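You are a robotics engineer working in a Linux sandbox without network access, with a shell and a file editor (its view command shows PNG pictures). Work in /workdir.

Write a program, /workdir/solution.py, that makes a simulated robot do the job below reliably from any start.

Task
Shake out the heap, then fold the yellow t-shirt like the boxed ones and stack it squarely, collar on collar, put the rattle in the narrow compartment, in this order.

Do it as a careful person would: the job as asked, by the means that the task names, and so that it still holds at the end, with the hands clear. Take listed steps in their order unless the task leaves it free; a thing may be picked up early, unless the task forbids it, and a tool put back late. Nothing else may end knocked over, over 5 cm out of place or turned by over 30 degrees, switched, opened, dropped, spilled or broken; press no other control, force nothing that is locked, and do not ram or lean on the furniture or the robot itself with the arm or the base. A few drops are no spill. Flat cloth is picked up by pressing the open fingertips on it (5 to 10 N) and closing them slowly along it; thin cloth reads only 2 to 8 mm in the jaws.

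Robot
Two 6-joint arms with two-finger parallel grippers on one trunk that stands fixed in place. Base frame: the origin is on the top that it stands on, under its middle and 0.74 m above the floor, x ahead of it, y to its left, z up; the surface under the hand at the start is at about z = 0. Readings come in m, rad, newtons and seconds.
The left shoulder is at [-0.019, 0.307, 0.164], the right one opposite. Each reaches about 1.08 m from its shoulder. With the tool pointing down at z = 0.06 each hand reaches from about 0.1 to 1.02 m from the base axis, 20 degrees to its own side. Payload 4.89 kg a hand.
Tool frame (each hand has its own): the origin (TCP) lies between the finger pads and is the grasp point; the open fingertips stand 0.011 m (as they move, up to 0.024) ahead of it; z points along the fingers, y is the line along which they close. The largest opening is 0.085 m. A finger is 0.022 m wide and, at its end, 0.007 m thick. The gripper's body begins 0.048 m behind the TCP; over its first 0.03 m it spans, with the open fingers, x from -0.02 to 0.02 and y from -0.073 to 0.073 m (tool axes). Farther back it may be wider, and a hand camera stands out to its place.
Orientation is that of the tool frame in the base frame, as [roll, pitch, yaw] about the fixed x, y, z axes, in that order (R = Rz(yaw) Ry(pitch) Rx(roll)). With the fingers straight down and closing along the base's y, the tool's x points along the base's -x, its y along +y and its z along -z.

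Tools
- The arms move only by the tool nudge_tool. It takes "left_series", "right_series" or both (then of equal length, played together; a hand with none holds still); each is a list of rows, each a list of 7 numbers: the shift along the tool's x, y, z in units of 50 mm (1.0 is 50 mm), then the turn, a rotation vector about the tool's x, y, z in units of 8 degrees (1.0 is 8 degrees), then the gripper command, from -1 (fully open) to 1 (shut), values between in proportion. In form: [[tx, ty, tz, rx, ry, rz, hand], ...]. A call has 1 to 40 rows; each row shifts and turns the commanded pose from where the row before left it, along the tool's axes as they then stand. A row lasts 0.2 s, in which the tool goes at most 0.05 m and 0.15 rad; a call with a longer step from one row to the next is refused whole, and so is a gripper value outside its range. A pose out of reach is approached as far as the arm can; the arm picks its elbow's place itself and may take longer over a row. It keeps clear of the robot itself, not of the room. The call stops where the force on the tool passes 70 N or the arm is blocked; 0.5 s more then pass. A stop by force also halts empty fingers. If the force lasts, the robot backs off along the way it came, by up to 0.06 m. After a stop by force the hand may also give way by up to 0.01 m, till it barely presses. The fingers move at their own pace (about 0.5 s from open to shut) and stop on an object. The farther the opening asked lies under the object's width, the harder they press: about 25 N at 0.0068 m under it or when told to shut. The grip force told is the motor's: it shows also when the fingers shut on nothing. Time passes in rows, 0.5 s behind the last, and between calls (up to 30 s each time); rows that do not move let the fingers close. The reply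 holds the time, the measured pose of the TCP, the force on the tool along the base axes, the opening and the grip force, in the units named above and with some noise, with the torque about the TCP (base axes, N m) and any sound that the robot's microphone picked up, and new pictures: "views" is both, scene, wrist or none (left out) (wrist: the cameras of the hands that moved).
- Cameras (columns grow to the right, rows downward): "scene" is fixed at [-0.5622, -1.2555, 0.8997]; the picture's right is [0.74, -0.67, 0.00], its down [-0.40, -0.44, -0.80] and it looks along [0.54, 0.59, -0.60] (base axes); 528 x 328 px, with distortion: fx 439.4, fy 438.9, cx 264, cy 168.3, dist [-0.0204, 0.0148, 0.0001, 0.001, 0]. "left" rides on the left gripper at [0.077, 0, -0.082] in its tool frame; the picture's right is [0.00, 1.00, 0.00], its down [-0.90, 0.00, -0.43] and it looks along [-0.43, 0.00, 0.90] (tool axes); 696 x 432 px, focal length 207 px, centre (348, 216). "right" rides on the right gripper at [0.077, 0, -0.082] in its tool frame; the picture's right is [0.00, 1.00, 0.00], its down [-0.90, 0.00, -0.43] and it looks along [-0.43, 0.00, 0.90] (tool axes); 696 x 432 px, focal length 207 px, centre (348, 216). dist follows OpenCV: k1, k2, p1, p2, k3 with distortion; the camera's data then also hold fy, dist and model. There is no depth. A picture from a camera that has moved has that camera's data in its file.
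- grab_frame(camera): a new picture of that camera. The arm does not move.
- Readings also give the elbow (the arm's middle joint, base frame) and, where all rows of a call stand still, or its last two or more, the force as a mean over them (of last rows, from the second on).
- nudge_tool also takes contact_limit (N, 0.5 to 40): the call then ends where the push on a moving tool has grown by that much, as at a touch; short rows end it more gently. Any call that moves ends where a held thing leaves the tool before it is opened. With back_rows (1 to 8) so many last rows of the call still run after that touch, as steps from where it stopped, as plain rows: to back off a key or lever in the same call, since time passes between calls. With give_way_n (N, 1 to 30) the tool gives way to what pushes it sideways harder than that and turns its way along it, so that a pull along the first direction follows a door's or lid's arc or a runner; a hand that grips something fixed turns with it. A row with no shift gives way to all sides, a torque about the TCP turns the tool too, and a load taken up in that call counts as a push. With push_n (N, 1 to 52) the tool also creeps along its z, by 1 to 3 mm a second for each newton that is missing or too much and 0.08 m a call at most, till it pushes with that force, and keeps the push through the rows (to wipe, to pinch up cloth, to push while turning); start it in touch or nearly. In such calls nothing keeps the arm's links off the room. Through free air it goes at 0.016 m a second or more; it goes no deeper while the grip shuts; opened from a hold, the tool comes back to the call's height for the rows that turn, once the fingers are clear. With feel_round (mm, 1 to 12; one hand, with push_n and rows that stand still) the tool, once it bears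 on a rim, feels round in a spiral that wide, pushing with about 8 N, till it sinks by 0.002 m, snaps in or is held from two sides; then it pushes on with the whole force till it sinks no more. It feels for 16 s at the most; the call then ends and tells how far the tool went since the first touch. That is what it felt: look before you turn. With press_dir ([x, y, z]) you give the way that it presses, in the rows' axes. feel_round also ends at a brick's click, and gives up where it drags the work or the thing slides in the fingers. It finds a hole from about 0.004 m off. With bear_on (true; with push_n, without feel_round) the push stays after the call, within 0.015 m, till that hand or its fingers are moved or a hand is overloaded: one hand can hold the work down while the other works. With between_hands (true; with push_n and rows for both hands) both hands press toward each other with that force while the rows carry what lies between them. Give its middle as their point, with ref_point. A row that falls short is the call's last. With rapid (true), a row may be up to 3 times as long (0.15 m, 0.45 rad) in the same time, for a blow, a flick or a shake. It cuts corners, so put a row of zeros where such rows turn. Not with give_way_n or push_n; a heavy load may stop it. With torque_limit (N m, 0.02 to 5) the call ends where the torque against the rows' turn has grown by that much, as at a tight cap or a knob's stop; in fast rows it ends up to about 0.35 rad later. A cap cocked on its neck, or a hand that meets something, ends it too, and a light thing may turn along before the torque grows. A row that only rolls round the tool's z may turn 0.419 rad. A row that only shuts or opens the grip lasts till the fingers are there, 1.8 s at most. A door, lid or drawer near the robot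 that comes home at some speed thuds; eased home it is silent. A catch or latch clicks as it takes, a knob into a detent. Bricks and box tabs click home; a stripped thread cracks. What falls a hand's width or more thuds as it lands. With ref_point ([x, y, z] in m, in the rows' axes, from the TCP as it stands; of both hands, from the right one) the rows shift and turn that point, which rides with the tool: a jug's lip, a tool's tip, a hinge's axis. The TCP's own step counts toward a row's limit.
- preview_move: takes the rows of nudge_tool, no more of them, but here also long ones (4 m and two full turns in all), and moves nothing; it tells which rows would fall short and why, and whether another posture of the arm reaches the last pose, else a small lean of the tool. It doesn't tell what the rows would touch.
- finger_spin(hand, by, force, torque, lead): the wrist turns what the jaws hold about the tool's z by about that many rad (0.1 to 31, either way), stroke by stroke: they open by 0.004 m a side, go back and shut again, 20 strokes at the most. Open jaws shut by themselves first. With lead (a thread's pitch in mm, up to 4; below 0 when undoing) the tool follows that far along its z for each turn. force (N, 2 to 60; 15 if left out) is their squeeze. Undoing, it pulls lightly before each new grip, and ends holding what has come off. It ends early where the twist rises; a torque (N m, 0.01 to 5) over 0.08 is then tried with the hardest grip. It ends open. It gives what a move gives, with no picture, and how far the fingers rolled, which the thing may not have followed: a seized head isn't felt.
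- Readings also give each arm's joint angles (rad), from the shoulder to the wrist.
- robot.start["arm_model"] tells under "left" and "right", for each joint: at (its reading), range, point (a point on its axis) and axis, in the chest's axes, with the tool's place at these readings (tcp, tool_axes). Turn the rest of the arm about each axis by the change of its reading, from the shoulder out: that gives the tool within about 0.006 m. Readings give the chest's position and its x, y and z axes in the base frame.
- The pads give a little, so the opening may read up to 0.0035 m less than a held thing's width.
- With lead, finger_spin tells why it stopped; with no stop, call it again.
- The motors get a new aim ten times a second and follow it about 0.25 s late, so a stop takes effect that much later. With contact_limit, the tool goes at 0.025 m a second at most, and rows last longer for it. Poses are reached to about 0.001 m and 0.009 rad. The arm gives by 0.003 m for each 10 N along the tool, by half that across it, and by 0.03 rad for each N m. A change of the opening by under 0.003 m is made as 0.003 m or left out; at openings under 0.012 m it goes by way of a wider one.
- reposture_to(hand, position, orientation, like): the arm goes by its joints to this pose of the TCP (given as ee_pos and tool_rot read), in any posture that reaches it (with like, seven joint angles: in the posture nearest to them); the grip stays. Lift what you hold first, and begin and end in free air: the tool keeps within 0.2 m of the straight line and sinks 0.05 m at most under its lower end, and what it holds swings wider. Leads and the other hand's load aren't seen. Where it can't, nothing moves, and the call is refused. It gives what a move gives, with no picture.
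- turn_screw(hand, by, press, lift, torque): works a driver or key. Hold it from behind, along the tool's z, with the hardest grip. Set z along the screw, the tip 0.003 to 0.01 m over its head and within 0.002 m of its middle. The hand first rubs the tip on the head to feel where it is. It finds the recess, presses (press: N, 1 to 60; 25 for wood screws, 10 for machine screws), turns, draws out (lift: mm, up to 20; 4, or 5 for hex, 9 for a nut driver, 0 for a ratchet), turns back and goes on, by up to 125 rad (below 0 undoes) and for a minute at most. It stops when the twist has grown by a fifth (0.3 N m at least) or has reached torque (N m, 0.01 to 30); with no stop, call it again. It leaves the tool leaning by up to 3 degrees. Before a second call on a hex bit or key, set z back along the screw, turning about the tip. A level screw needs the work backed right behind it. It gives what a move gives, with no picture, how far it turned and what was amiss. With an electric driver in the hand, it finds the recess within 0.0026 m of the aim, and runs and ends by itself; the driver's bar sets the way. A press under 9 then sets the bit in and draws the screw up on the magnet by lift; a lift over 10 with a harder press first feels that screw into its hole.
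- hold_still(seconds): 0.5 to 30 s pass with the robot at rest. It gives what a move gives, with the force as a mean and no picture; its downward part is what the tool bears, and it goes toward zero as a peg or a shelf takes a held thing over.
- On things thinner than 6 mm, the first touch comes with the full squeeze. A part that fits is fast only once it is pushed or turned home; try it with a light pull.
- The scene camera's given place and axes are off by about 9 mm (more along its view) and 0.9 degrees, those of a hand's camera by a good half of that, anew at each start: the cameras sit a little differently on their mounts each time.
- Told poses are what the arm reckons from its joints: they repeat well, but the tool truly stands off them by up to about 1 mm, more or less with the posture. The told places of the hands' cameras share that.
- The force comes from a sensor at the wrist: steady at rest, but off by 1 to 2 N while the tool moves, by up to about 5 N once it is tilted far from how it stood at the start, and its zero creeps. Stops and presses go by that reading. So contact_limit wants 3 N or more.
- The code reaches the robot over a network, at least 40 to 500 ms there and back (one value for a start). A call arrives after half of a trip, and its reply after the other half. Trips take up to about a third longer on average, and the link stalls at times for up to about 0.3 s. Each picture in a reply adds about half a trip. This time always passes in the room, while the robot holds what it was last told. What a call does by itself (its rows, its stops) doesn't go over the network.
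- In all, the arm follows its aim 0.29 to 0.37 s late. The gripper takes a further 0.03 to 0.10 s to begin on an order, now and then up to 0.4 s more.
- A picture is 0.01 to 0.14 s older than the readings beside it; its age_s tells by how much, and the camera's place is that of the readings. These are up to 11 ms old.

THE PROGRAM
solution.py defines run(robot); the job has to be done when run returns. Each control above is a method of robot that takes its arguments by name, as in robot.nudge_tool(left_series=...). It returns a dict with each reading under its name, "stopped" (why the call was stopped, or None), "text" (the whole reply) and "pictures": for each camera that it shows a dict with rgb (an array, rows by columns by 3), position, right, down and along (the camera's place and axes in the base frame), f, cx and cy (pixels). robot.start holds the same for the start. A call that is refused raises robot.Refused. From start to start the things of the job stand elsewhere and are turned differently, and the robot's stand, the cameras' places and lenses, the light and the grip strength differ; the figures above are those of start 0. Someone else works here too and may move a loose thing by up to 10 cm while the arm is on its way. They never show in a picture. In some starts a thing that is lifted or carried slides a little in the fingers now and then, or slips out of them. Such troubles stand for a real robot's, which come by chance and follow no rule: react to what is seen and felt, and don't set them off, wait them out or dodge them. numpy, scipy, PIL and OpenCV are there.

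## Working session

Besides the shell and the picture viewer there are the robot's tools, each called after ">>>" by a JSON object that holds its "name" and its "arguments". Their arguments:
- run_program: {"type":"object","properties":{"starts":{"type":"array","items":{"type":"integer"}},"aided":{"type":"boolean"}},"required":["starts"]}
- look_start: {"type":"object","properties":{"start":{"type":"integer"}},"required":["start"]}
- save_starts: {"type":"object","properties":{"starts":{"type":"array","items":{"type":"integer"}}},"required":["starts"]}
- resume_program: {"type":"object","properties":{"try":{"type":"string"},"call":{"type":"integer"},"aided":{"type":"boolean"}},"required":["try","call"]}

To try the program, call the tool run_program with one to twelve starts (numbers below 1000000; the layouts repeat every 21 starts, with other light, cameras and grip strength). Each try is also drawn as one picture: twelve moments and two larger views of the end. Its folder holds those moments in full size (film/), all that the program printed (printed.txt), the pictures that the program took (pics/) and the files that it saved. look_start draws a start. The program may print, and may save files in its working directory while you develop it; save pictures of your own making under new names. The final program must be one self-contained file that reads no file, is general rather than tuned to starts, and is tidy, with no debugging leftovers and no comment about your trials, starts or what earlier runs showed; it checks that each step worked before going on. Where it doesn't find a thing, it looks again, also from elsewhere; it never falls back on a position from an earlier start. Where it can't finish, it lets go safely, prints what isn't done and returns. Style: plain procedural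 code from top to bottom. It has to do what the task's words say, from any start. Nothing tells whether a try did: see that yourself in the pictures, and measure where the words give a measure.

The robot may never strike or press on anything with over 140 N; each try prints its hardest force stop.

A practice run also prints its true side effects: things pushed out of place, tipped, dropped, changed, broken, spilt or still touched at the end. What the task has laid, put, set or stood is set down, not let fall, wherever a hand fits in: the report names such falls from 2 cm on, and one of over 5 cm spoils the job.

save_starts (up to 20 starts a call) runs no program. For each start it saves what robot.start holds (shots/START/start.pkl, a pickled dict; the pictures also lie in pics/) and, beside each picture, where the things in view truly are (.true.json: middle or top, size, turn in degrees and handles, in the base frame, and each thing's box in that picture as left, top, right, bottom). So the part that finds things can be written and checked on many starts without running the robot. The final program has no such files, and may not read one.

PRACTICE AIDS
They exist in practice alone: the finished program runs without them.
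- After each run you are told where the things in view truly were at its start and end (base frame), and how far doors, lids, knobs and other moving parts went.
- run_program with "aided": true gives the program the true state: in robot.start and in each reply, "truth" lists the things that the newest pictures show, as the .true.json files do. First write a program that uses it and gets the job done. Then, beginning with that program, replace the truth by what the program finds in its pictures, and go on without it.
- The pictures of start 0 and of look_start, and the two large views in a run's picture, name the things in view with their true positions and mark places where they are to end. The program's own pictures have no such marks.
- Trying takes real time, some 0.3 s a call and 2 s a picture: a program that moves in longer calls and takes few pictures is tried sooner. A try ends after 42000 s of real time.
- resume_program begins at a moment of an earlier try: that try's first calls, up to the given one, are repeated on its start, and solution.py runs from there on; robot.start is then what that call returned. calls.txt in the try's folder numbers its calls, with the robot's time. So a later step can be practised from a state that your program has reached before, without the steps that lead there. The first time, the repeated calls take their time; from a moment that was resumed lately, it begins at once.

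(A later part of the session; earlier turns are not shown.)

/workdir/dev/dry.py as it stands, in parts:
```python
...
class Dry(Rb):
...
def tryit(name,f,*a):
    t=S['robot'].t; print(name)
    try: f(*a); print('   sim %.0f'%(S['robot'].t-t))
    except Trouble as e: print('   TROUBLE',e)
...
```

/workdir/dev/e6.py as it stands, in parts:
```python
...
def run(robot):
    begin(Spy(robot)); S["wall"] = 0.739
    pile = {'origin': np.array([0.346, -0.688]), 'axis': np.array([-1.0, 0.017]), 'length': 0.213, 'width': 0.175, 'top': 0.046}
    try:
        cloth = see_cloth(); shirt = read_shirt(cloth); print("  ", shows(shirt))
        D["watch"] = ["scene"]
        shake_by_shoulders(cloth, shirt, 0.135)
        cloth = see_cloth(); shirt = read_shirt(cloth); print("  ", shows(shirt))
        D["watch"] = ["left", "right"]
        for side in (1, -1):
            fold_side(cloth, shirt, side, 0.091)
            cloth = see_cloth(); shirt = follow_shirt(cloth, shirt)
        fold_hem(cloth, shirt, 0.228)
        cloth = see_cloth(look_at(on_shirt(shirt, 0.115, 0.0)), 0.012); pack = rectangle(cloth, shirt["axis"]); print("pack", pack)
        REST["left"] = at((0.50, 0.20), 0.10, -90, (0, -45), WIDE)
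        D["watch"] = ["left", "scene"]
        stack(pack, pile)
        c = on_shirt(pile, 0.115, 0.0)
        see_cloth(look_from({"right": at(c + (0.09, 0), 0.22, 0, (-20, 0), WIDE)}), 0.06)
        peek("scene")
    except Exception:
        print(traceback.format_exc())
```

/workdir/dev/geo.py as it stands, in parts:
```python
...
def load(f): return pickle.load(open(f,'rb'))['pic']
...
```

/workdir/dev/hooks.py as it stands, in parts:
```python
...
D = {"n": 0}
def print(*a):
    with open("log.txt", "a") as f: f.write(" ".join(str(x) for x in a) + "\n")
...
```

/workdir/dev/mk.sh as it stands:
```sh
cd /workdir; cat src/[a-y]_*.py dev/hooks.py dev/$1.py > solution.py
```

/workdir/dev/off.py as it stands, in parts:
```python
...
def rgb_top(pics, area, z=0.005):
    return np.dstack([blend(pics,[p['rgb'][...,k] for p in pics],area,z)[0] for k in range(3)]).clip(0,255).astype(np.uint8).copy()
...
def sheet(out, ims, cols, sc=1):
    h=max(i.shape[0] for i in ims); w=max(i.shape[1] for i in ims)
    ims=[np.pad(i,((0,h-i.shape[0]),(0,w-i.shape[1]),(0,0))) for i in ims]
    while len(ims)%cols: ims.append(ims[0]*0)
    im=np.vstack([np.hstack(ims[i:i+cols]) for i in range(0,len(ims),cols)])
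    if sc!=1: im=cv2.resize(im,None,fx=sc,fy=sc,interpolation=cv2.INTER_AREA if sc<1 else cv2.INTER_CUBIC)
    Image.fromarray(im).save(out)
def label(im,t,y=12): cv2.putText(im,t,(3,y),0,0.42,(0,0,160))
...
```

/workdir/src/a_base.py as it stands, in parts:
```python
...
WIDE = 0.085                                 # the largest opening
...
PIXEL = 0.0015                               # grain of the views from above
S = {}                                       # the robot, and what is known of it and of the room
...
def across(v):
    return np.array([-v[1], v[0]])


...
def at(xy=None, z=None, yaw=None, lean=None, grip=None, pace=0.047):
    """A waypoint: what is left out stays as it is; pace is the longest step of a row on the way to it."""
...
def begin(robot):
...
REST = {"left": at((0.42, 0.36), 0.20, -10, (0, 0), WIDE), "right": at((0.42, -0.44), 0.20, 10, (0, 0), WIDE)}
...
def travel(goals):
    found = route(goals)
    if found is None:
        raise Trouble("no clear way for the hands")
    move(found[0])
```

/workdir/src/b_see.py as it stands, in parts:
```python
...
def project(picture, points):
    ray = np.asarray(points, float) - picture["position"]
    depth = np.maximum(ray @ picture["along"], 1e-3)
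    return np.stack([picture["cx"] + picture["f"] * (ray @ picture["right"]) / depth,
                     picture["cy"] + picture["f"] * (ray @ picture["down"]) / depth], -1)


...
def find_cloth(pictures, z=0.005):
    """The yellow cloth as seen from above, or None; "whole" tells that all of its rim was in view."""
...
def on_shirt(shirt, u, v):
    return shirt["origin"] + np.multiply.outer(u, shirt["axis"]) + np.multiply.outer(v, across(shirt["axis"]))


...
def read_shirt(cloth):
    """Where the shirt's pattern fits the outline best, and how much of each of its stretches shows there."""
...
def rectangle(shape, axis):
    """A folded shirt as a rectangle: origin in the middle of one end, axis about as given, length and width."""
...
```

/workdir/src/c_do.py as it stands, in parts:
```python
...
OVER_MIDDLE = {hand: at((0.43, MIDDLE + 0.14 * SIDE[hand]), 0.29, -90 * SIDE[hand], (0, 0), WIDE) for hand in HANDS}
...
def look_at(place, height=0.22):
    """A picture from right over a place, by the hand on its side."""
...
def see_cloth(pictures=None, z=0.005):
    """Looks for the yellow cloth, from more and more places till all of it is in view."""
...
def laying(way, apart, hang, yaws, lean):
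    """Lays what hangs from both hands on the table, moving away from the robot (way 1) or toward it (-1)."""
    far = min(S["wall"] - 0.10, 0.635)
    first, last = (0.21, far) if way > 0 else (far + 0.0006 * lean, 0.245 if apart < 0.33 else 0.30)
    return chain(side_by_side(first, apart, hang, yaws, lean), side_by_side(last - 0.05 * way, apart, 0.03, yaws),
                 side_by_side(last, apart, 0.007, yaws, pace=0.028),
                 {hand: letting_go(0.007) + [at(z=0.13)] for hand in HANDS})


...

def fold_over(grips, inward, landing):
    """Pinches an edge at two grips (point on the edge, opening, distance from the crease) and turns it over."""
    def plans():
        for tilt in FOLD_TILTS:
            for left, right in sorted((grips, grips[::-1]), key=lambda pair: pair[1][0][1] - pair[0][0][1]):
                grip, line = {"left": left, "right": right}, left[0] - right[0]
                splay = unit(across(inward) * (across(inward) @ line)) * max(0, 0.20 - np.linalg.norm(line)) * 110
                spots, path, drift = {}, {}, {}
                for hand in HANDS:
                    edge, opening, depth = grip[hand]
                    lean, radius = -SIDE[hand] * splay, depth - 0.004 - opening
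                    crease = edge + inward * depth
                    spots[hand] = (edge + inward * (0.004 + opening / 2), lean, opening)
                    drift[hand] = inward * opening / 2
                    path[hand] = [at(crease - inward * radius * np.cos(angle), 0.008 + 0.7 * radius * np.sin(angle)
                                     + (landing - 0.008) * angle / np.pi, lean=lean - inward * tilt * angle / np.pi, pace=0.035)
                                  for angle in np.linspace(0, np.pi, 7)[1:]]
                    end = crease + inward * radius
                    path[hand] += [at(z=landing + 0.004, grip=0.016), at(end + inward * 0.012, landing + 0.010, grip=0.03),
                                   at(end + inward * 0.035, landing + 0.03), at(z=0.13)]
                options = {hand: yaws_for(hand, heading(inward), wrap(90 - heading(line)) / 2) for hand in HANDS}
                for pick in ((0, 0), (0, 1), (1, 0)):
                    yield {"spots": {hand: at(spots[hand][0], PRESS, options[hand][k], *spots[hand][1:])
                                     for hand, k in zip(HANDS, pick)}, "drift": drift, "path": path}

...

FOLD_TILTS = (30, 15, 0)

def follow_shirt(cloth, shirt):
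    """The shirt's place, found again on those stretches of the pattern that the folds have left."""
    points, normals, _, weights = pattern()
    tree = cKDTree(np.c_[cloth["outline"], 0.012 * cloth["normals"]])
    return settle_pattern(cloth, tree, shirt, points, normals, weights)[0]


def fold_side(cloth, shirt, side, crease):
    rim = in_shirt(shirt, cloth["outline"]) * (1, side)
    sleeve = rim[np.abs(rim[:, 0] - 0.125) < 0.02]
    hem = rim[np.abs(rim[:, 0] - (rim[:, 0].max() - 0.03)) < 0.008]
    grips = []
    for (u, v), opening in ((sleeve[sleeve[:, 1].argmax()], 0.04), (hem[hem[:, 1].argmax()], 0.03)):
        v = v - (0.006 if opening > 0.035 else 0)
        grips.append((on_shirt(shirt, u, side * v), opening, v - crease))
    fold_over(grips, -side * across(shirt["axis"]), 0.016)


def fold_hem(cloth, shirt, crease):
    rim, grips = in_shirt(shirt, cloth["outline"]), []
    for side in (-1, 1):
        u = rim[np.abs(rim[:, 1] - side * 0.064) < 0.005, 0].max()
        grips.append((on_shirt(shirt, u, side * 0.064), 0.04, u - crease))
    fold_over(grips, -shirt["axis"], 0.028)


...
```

```bash
cd /workdir && cat > dev/big.py <<'E'
# big.py out cols scale files... : tight, enlarged views from above
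exec(open('/workdir/dev/off.py').read())
out,cols,sc=sys.argv[1],int(sys.argv[2]),float(sys.argv[3]); ims=[]
for f in sys.argv[4:]:
    d=pickle.load(open(f,'rb')); S['wall']=d['wall']
    if 'pic' in d:
        im=d['pic']['rgb'].copy()
        if 'scene' in f:
            t=[t for t in d['truth'] if t['name'].startswith('yellow')][0]['centre']; c=(project(d['pic'],t)+100).astype(int)
            im=cv2.resize(np.pad(im,((100,100),(100,100),(0,0)))[c[1]-70:c[1]+70,c[0]-70:c[0]+70],None,fx=2*sc,fy=2*sc,interpolation=cv2.INTER_CUBIC)
        label(im,f[5:]); ims.append(im); continue
    P=d['pictures']; z=d.get('z',0.045); c=find_cloth(P,z) if 'z' in d else None
    lo,hi=(c['outline'].min(0)-0.03,c['outline'].max(0)+0.03) if c is not None else ((0.0,-0.95),(0.45,-0.5))
    area=(*lo,*hi); im=cv2.resize(rgb_top(P,area,z),None,fx=sc,fy=sc,interpolation=cv2.INTER_CUBIC)
    px=lambda q:(int((q[1]-area[1])/PIXEL*sc),int((q[0]-area[0])/PIXEL*sc))
    if not os.environ.get('RAW'):
        for th in d.get('truth') or []:
            if th['name'].startswith('yellow'):
                for q,col in zip(th['own_corners']+[th['neck']],[(0,0,255),(0,160,255),(255,0,0),(255,0,255),(0,200,0)]): cv2.circle(im,px(q),4,col,1)
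    for g in np.arange(-1,1,0.05):
        cv2.line(im,(px((0,g))[0],0),(px((0,g))[0],5),(0,0,0)); cv2.line(im,(0,px((g,0))[1]),(5,px((g,0))[1]),(0,0,0))
    label(im,f[5:-4],18); ims.append(im)
sheet(out,ims,cols,1)
E
python dev/big.py v/a.png 3 2 runs/011_start2/p0{04,07,10}_cloth.pkl runs/011_start2/p00{3_scene,5_left,6_right}.pkl
```

```text
(no output)
```

View /workdir/v/a.png

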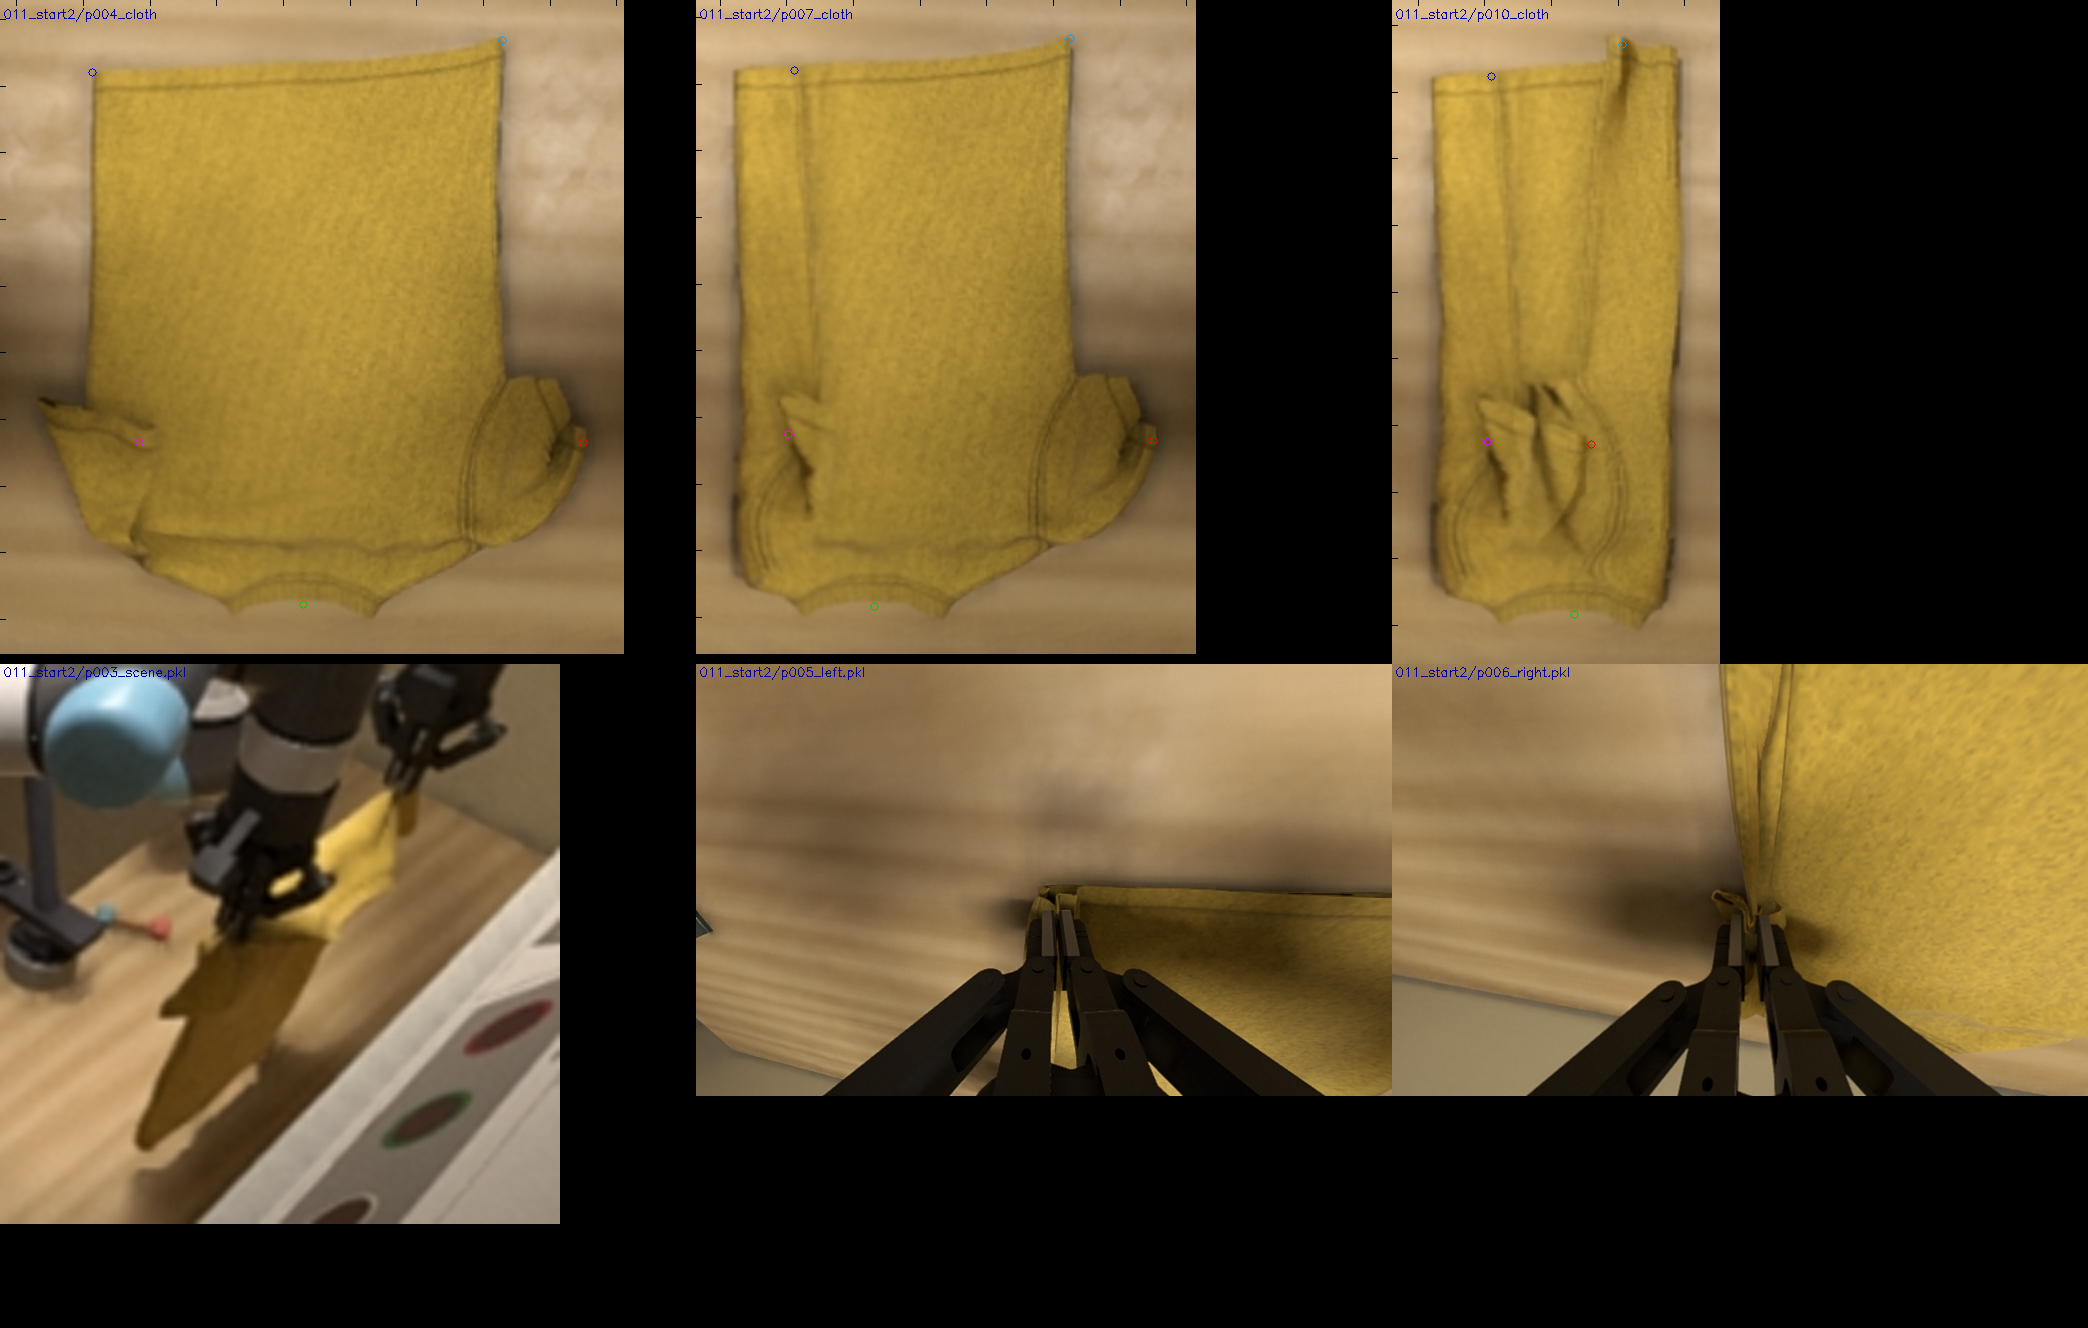

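```bash
cd /workdir && tail -8 runs/011_start2/calls.txt; cat > /tmp/h.py <<'E'
exec(open('/workdir/dev/dry.py').read())
begin(Dry(2)); S['wall']=0.739
L=lambda n:find_cloth(pickle.load(open('runs/011_start2/p%03d_cloth.pkl'%n,'rb'))['pictures'])
sh=read_shirt(L(4)); print(sh['origin'],sh['axis']); sh=follow_shirt(L(7),sh); print(sh); c=L(10); sh=follow_shirt(c,sh); print(sh); print(rectangle(c,sh['axis']))
FOLD_TILTS=(0,)
travel(OVER_MIDDLE); VERB[0]=16; tryit('H',fold_hem,c,sh,0.228)
E
python /tmp/h.py
```

```text
45 94.0 s nudge_tool
46 96.5 s nudge_tool
47 96.5 s grab_frame
48 96.6 s grab_frame
49 99.8 s nudge_tool
50 103.4 s nudge_tool
51 103.5 s grab_frame
52 103.6 s grab_frame
[ 0.696 -0.044] [-1.     0.009]
{'origin': array([ 0.699, -0.044]), 'axis': array([-1.   ,  0.002])}
{'origin': array([ 0.699, -0.038]), 'axis': array([-1.   ,  0.017])}
{'origin': array([ 0.698, -0.049]), 'axis': array([-1.   ,  0.012]), 'length': np.float64(0.4316186983039929), 'width': np.float64(0.1768254785890075)}
H
      -0.002 room left ball 19 [0.71  0.039 0.187 0.031] at [  0.669   0.027   0.094 -90.998  -0.134  -7.718   0.03 ]
      -0.002 room left ball 19 [0.71  0.039 0.187 0.031] at [  0.669   0.027   0.094 -90.998  -0.134  -7.718   0.03 ]
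      -0.002 room left ball 19 [0.71  0.039 0.187 0.031] at [  0.669   0.027   0.094 -90.998  -0.134  -7.718   0.03 ]
      -0.002 room left ball 19 [0.71  0.039 0.187 0.031] at [  0.669   0.027   0.094 -90.998  -0.134  -7.718   0.03 ]
      -0.002 room left ball 19 [0.71  0.039 0.187 0.031] at [  0.669   0.027   0.094 -90.998  -0.134  -7.718   0.03 ]
      -0.002 room left ball 19 [0.71  0.039 0.187 0.031] at [  0.669   0.027   0.094 -90.998  -0.134  -7.718   0.03 ]
      -0.002 room left ball 19 [0.71  0.039 0.187 0.031] at [  0.669   0.027   0.094 -90.998  -0.134  -7.718   0.03 ]
      -0.002 room left ball 19 [0.71  0.039 0.187 0.031] at [  0.669   0.027   0.094 -90.998  -0.134  -7.718   0.03 ]
      -0.030 arms (np.int64(17), np.int64(18)) at [array([  0.36 ,   0.033,   0.13 , -90.998,   0.   ,   0.   ]), array([  0.36 ,  -0.095,   0.13 , -90.998,   0.   ,   0.   ])]
      -0.031 arms (np.int64(17), np.int64(18)) at [array([  0.36 ,   0.033,   0.13 , -90.998,   0.   ,   0.   ]), array([  0.36 ,  -0.095,   0.13 , -90.998,   0.   ,   0.   ])]
      -0.002 room left ball 20 [0.71  0.039 0.187 0.031] at [ 0.669  0.027  0.094 89.002 -0.134 -7.718  0.03 ]
      -0.002 room left ball 20 [0.71  0.039 0.187 0.031] at [ 0.669  0.027  0.094 89.002 -0.134 -7.718  0.03 ]
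      -0.002 room left ball 20 [0.71  0.039 0.187 0.031] at [ 0.669  0.027  0.094 89.002 -0.134 -7.718  0.03 ]
      -0.030 arms (np.int64(18), np.int64(17)) at [array([ 0.36 ,  0.033,  0.13 , 89.002,  0.   ,  0.   ]), array([ 0.36 , -0.095,  0.13 , 89.002,  0.   ,  0.   ])]
      -0.030 arms (np.int64(18), np.int64(17)) at [array([ 0.36 ,  0.033,  0.13 , 89.002,  0.   ,  0.   ]), array([ 0.36 , -0.095,  0.13 , 89.002,  0.   ,  0.   ])]
      -0.108 arms (np.int64(15), np.int64(15)) at [array([  0.361,  -0.01 ,   0.2  , -90.564,   0.076,   4.363]), array([  0.35 ,  -0.059,   0.2  , -12.303,  -0.076,  -4.363])]
   TROUBLE no clear way to take hold of the cloth
```

```bash
cd /workdir && python - <<'E'
s=open('src/c_do.py').read()
s=s.replace('far = min(S["wall"] - 0.10, 0.635)','far = min(S["wall"] - 0.125, 0.605)')
s=s.replace('first, last = (0.21, far) if way > 0 else (far + 0.0006 * lean,','first, last = (0.19, far) if way > 0 else (far + 0.03 + 0.0006 * lean,')
s=s.replace('''def fold_over(grips, inward, landing):''','''def fold_over(grips, inward, landing, sweep):''')
s=s.replace('''                    path[hand] += [at(z=landing + 0.004, grip=0.016), at(end + inward * 0.012, landing + 0.010, grip=0.03),
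                                   at(end + inward * 0.035, landing + 0.03), at(z=0.13)]''','''                    path[hand] += [at(grip=0.016), at(end + inward * 0.006, lean=lean, grip=0.024),
                                   at(end + inward * sweep, pace=0.02), at(z=0.13)]''')
s=s.replace('fold_over(grips, -side * across(shirt["axis"]), 0.016)','fold_over(grips, -side * across(shirt["axis"]), 0.012, 0.05)')
s=s.replace('fold_over(grips, -shirt["axis"], 0.028)','fold_over(grips, -shirt["axis"], 0.028, 0.012)')
s=s.replace('FOLD_TILTS = (30, 15, 0)','FOLD_TILTS = (30, 15, 0, -12)')
open('src/c_do.py','w').write(s)
s=open('dev/e6.py').read()
a=s.index('        cloth = see_cloth(); shirt = read_shirt'); b=s.index('        fold_hem(')
s=s[:a]+'''        cloth = see_cloth(); shirt = rectangle(cloth, np.array([-1.0, 0.0])); print(shirt)
        D["watch"] = ["scene"]
'''+s[b:]
open('dev/e6.py','w').write(s)
E
cat > /tmp/h.py <<'E'
exec(open('/workdir/dev/dry.py').read())
begin(Dry(2)); S['wall']=0.739
L=lambda n:find_cloth(pickle.load(open('runs/011_start2/p%03d_cloth.pkl'%n,'rb'))['pictures'])
c=L(10); sh=rectangle(c,np.array([-1.,0]))
travel(OVER_MIDDLE); tryit('H',fold_hem,c,sh,0.228); print(S['pose'])
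look_at(on_shirt(sh,0.115,0.0)) if 0 else 0
REST["left"] = at((0.50, 0.20), 0.10, -90, (0, -45), WIDE)
pile = {'origin': np.array([0.346, -0.688]), 'axis': np.array([-1.0, 0.017]), 'length': 0.213, 'width': 0.175, 'top': 0.046}
tryit('K',stack,{**sh,'length':0.225},pile)
E
python /tmp/h.py; cat dev/e6.py; sh dev/mk.sh e6
```

```text
H
   room 0.025 cpu 0.9 {'left': array([  0.29 ,   0.02 ,  -0.003, -90.664,  -0.09 ,  -7.748]), 'right': array([ 0.309, -0.108, -0.003, 89.336,  0.09 ,  7.748])}   
   sim 10
{'left': array([  0.643,   0.016,   0.13 , -90.664,  -0.09 ,  -7.748,   0.024]), 'right': array([ 0.622, -0.112,  0.13 , 89.336,  0.09 ,  7.748,  0.024])}
K
   room 0.022 cpu 0.2 {'right': array([ 0.494, -0.047, -0.003, 89.336,  0.   , -0.   ])}   
   sim 17
_move = move
def move(path, **o):
    r = _move(path, **o)
    if D.get("watch") and any(S["pose"][h][6] < 0.01 for h in HANDS): peek(*D["watch"])
    return r
def run(robot):
    begin(Spy(robot)); S["wall"] = 0.739
    pile = {'origin': np.array([0.346, -0.688]), 'axis': np.array([-1.0, 0.017]), 'length': 0.213, 'width': 0.175, 'top': 0.046}
    try:
        cloth = see_cloth(); shirt = rectangle(cloth, np.array([-1.0, 0.0])); print(shirt)
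        D["watch"] = ["scene"]
        fold_hem(cloth, shirt, 0.228)
        cloth = see_cloth(look_at(on_shirt(shirt, 0.115, 0.0)), 0.012); pack = rectangle(cloth, shirt["axis"]); print("pack", pack)
        REST["left"] = at((0.50, 0.20), 0.10, -90, (0, -45), WIDE)
        D["watch"] = ["left", "scene"]
        stack(pack, pile)
        c = on_shirt(pile, 0.115, 0.0)
        see_cloth(look_from({"right": at(c + (0.09, 0), 0.22, 0, (-20, 0), WIDE)}), 0.06)
        peek("scene")
    except Exception:
        print(traceback.format_exc())
```

>>> {"name": "resume_program", "arguments": {"try": "011_start2", "call": 50, "aided": true}}

```text
start 2: the program ran to its end; ended at 142 s after 20 calls; force stops 0; side effects: none; picture: runs/012_start2/film.png
truly, at the start (base frame, m): yellow t-shirt middle [0.553, -0.654, 0.028], its own corners (two of the hem, then the upper outer ends) [[0.49, -0.635, 0.002], [0.519, -0.723, 0.002], [0.549, -0.75, 0.001], [0.51, -0.571, 0.001]], the middle of its top edge [0.653, -0.674, 0.002], 20% lying open; rattle middle [0.047, 0.137, 0.016], turned -155.0 degrees; narrow compartment top [0.067, -0.681, 0.004], turned -91.0 degrees; folded red t-shirt middle [0.24, -0.688, 0.035], turned -91.0 degrees; folded green t-shirt middle [0.247, -0.688, 0.014], turned -92.0 degrees; keepsake box middle [0.205, -0.685, 0.015], turned -91.0 degrees
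truly, at the end (base frame, m): yellow t-shirt middle [0.219, -0.686, 0.064], its own corners (two of the hem, then the upper outer ends) [[0.27, -0.686, 0.047], [0.277, -0.727, 0.052], [0.199, -0.712, 0.052], [0.365, -0.614, 0.036]], the middle of its top edge [0.305, -0.687, 0.047], 26% lying open; rattle middle [0.047, 0.137, 0.016], turned -155.0 degrees; narrow compartment top [0.067, -0.681, 0.004], turned -91.0 degrees; folded red t-shirt middle [0.24, -0.688, 0.035], turned -91.0 degrees; folded green t-shirt middle [0.247, -0.688, 0.014], turned -92.0 degrees; keepsake box middle [0.205, -0.685, 0.015], turned -91.0 degrees; toy cube middle [0.064, -0.781, 0.021], turned -79.0 degrees; light switch rocker middle [0.734, -0.8, 0.403], turned to 7.0 degrees (shut -7.0, open 7.0)
truly, parts that move: light switch rocker turns from -7 (shut) to 7 (open) degrees: 7 at the start, 7 to 7 on the way, 7 at the end
```

```bash
cd /workdir; d=$(ls -d runs/* | tail -1); echo $d; cut -c1-350 $d/log.txt; ls $d; python dev/big.py v/a.png 3 2 $(ls $d/p*.pkl | tail -n +2)
```

```text
runs/012_start2
  1 move  3 rows t=104.7 dt=1.3 real 4 l [0.43  0.1   0.314] w=0.0853 F=[0.6, -0.3, 0.1] r [ 0.43  -0.18   0.314] w=0.0848 F=[-0.5, -0.3, -0.8] 
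  p001 cloth size 0.0722 whole True print 0 {'centre': [0.496, -0.05, 0.009], 'corners': [[0.268, 0.045, 0.01], [0.288, -0.141, 0.002], [0.677, -0.131, 0.009], [0.687, 0.035, 0.005]], 'top_z': 0.046, 'own_corners': [[0.288, -0.095, 0.013], [0.264, 0.003, 0.027], [0.564, -0.02, 0.017], [0.562, -0.098, 0.005]], 'lies_open': 0.51, 'neck': [0.692, -0.0
{'origin': array([ 0.698, -0.049]), 'axis': array([-1.  ,  0.01]), 'length': np.float64(0.4315329656626031), 'width': np.float64(0.17697736463065447)}
  plan room 0.025 cpu 0.9 {'left': array([  0.29 ,   0.019,  -0.003, -90.598,  -0.081,  -7.749,   0.04 ]), 'right': array([ 0.309, -0.109, -0.003, 89.402,  0.081,  7.749,  0.04 ])}  
  4 move 11 rows t=108.9 dt=4.2 real 27 l [0.291 0.022 0.026] w=0.0408 F=[1.4, 1.1, 12.3] r [ 0.309 -0.112  0.026] w=0.0408 F=[-1.0, -0.8, 12.2] 
  5 move 10 rows t=111.6 dt=2.7 real 84 l [0.39  0.022 0.136] w=0.0068 F=[-0.1, -0.4, -0.2] r [ 0.398 -0.113  0.125] w=0.0064 F=[-0.3, -0.1, -0.5] 
  peek p002 {'centre': [0.512, -0.051, 0.027], 'corners': [[0.378, 0.043, 0.112], [0.389, -0.139, 0.091], [0.677, -0.131, 0.009], [0.687, 0.035, 0.006]], 'top_z': 0.135, 'own_corners': [[0.396, -0.096, 0.103], [0.386, 0.002, 0.114], [0.563, -0.02, 0.018], [0.561, -0.098, 0.005]], 'lies_open': 0.37, 'neck': [0.692, -0.033, 0.002]}
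  7 move 16 rows t=115.8 dt=4.2 real 103 l [0.643 0.018 0.154] w=0.0240 F=[0.7, -0.7, 0.6] r [ 0.622 -0.115  0.153] w=0.0236 F=[0.1, -0.1, -0.6] 
  8 move 14 rows t=119.3 dt=3.5 real 18 l [0.42  0.359 0.224] w=0.0853 F=[0.6, 0.0, -0.1] r [ 0.605 -0.047  0.243] w=0.0853 F=[0.4, -0.6, -0.4] 
  p003 cloth size 0.0365 whole True print 0 {'centre': [0.576, -0.052, 0.016], 'corners': [[0.495, 0.032, 0.028], [0.482, -0.136, 0.006], [0.679, -0.131, 0.008], [0.687, 0.035, 0.005]], 'top_z': 0.05, 'own_corners': [[0.623, -0.094, 0.045], [0.682, -0.003, 0.038], [0.565, -0.021, 0.009], [0.561, -0.098, 0.005]], 'lies_open': 0.25, 'neck': [0.693, -
pack {'origin': array([ 0.701, -0.048]), 'axis': array([-1.   , -0.019]), 'length': np.float64(0.219897810792071), 'width': np.float64(0.1794157057805816)}
  plan room 0.022 cpu 0.2 {'right': array([ 0.502, -0.052, -0.003, 91.112,  0.   ,  0.   ,  0.05 ])}  
 10 move 18 rows t=124.0 dt=4.7 real 31 l [0.5   0.217 0.118] w=0.0853 F=[0.1, -1.4, 0.4] r [ 0.505 -0.052  0.026] w=0.0512 F=[1.0, -0.7, 10.5] 
 11 move 11 rows t=126.9 dt=2.9 real 65 r [ 0.562 -0.051  0.26 ] w=0.0076 F=[-0.2, -0.7, -1.2] 
  peek p005 {'centre': [0.563, -0.05, 0.168], 'corners': [[0.519, 0.02, 0.238], [0.516, -0.115, 0.238], [0.621, -0.108, 0.1], [0.613, 0.021, 0.085]], 'top_z': 0.265, 'own_corners': [[0.588, -0.093, 0.072], [0.588, -0.017, 0.068], [0.567, -0.028, 0.189], [0.54, -0.075, 0.167]], 'lies_open': 0.1, 'neck': [0.563, -0.032, 0.05]}
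 14 move 26 rows t=133.0 dt=6.1 real 102 r [ 0.38  -0.688  0.325] w=0.0068 F=[0.0, 0.6, -0.9] 
  peek p007 {'centre': [0.38, -0.689, 0.216], 'corners': [[0.307, -0.725, 0.149], [0.407, -0.771, 0.299], [0.419, -0.577, 0.156], [0.409, -0.576, 0.164]], 'top_z': 0.33, 'own_corners': [[0.325, -0.691, 0.126], [0.347, -0.721, 0.12], [0.377, -0.712, 0.248], [0.415, -0.619, 0.079]], 'lies_open': 0.13, 'neck': [0.367, -0.69, 0.112]}
 17 move 20 rows t=137.9 dt=4.9 real 95 r [ 0.088 -0.686  0.179] w=0.0304 F=[-1.0, -0.1, -1.9] 
 18 move 17 rows t=141.9 dt=4.0 real 11 l [0.5   0.217 0.117] w=0.0853 F=[0.5, -1.0, 0.0] r [ 0.329 -0.687  0.243] w=0.0848 F=[0.2, -0.1, 1.1] 
  p008 cloth size 0.0373 whole True print 611 {'centre': [0.219, -0.686, 0.064], 'corners': [[0.153, -0.609, 0.056], [0.126, -0.774, 0.079], [0.328, -0.735, 0.048], [0.363, -0.599, 0.038]], 'top_z': 0.1, 'own_corners': [[0.27, -0.686, 0.047], [0.277, -0.727, 0.052], [0.199, -0.712, 0.052], [0.365, -0.614, 0.036]], 'lies_open': 0.26, 'neck': [0.305,
  peek p009 {'centre': [0.219, -0.686, 0.064], 'corners': [[0.153, -0.609, 0.056], [0.126, -0.774, 0.079], [0.328, -0.735, 0.048], [0.363, -0.599, 0.038]], 'top_z': 0.1, 'own_corners': [[0.27, -0.686, 0.047], [0.277, -0.727, 0.052], [0.199, -0.712, 0.052], [0.365, -0.614, 0.036]], 'lies_open': 0.26, 'neck': [0.305, -0.687, 0.047]}
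calls.txt
film
film.png
log.txt
p001_cloth.pkl
p002_scene.pkl
p003_cloth.pkl
p004_left.pkl
p005_scene.pkl
p006_left.pkl
p007_scene.pkl
p008_cloth.pkl
p009_scene.pkl
pics
printed.txt
solution.py
```

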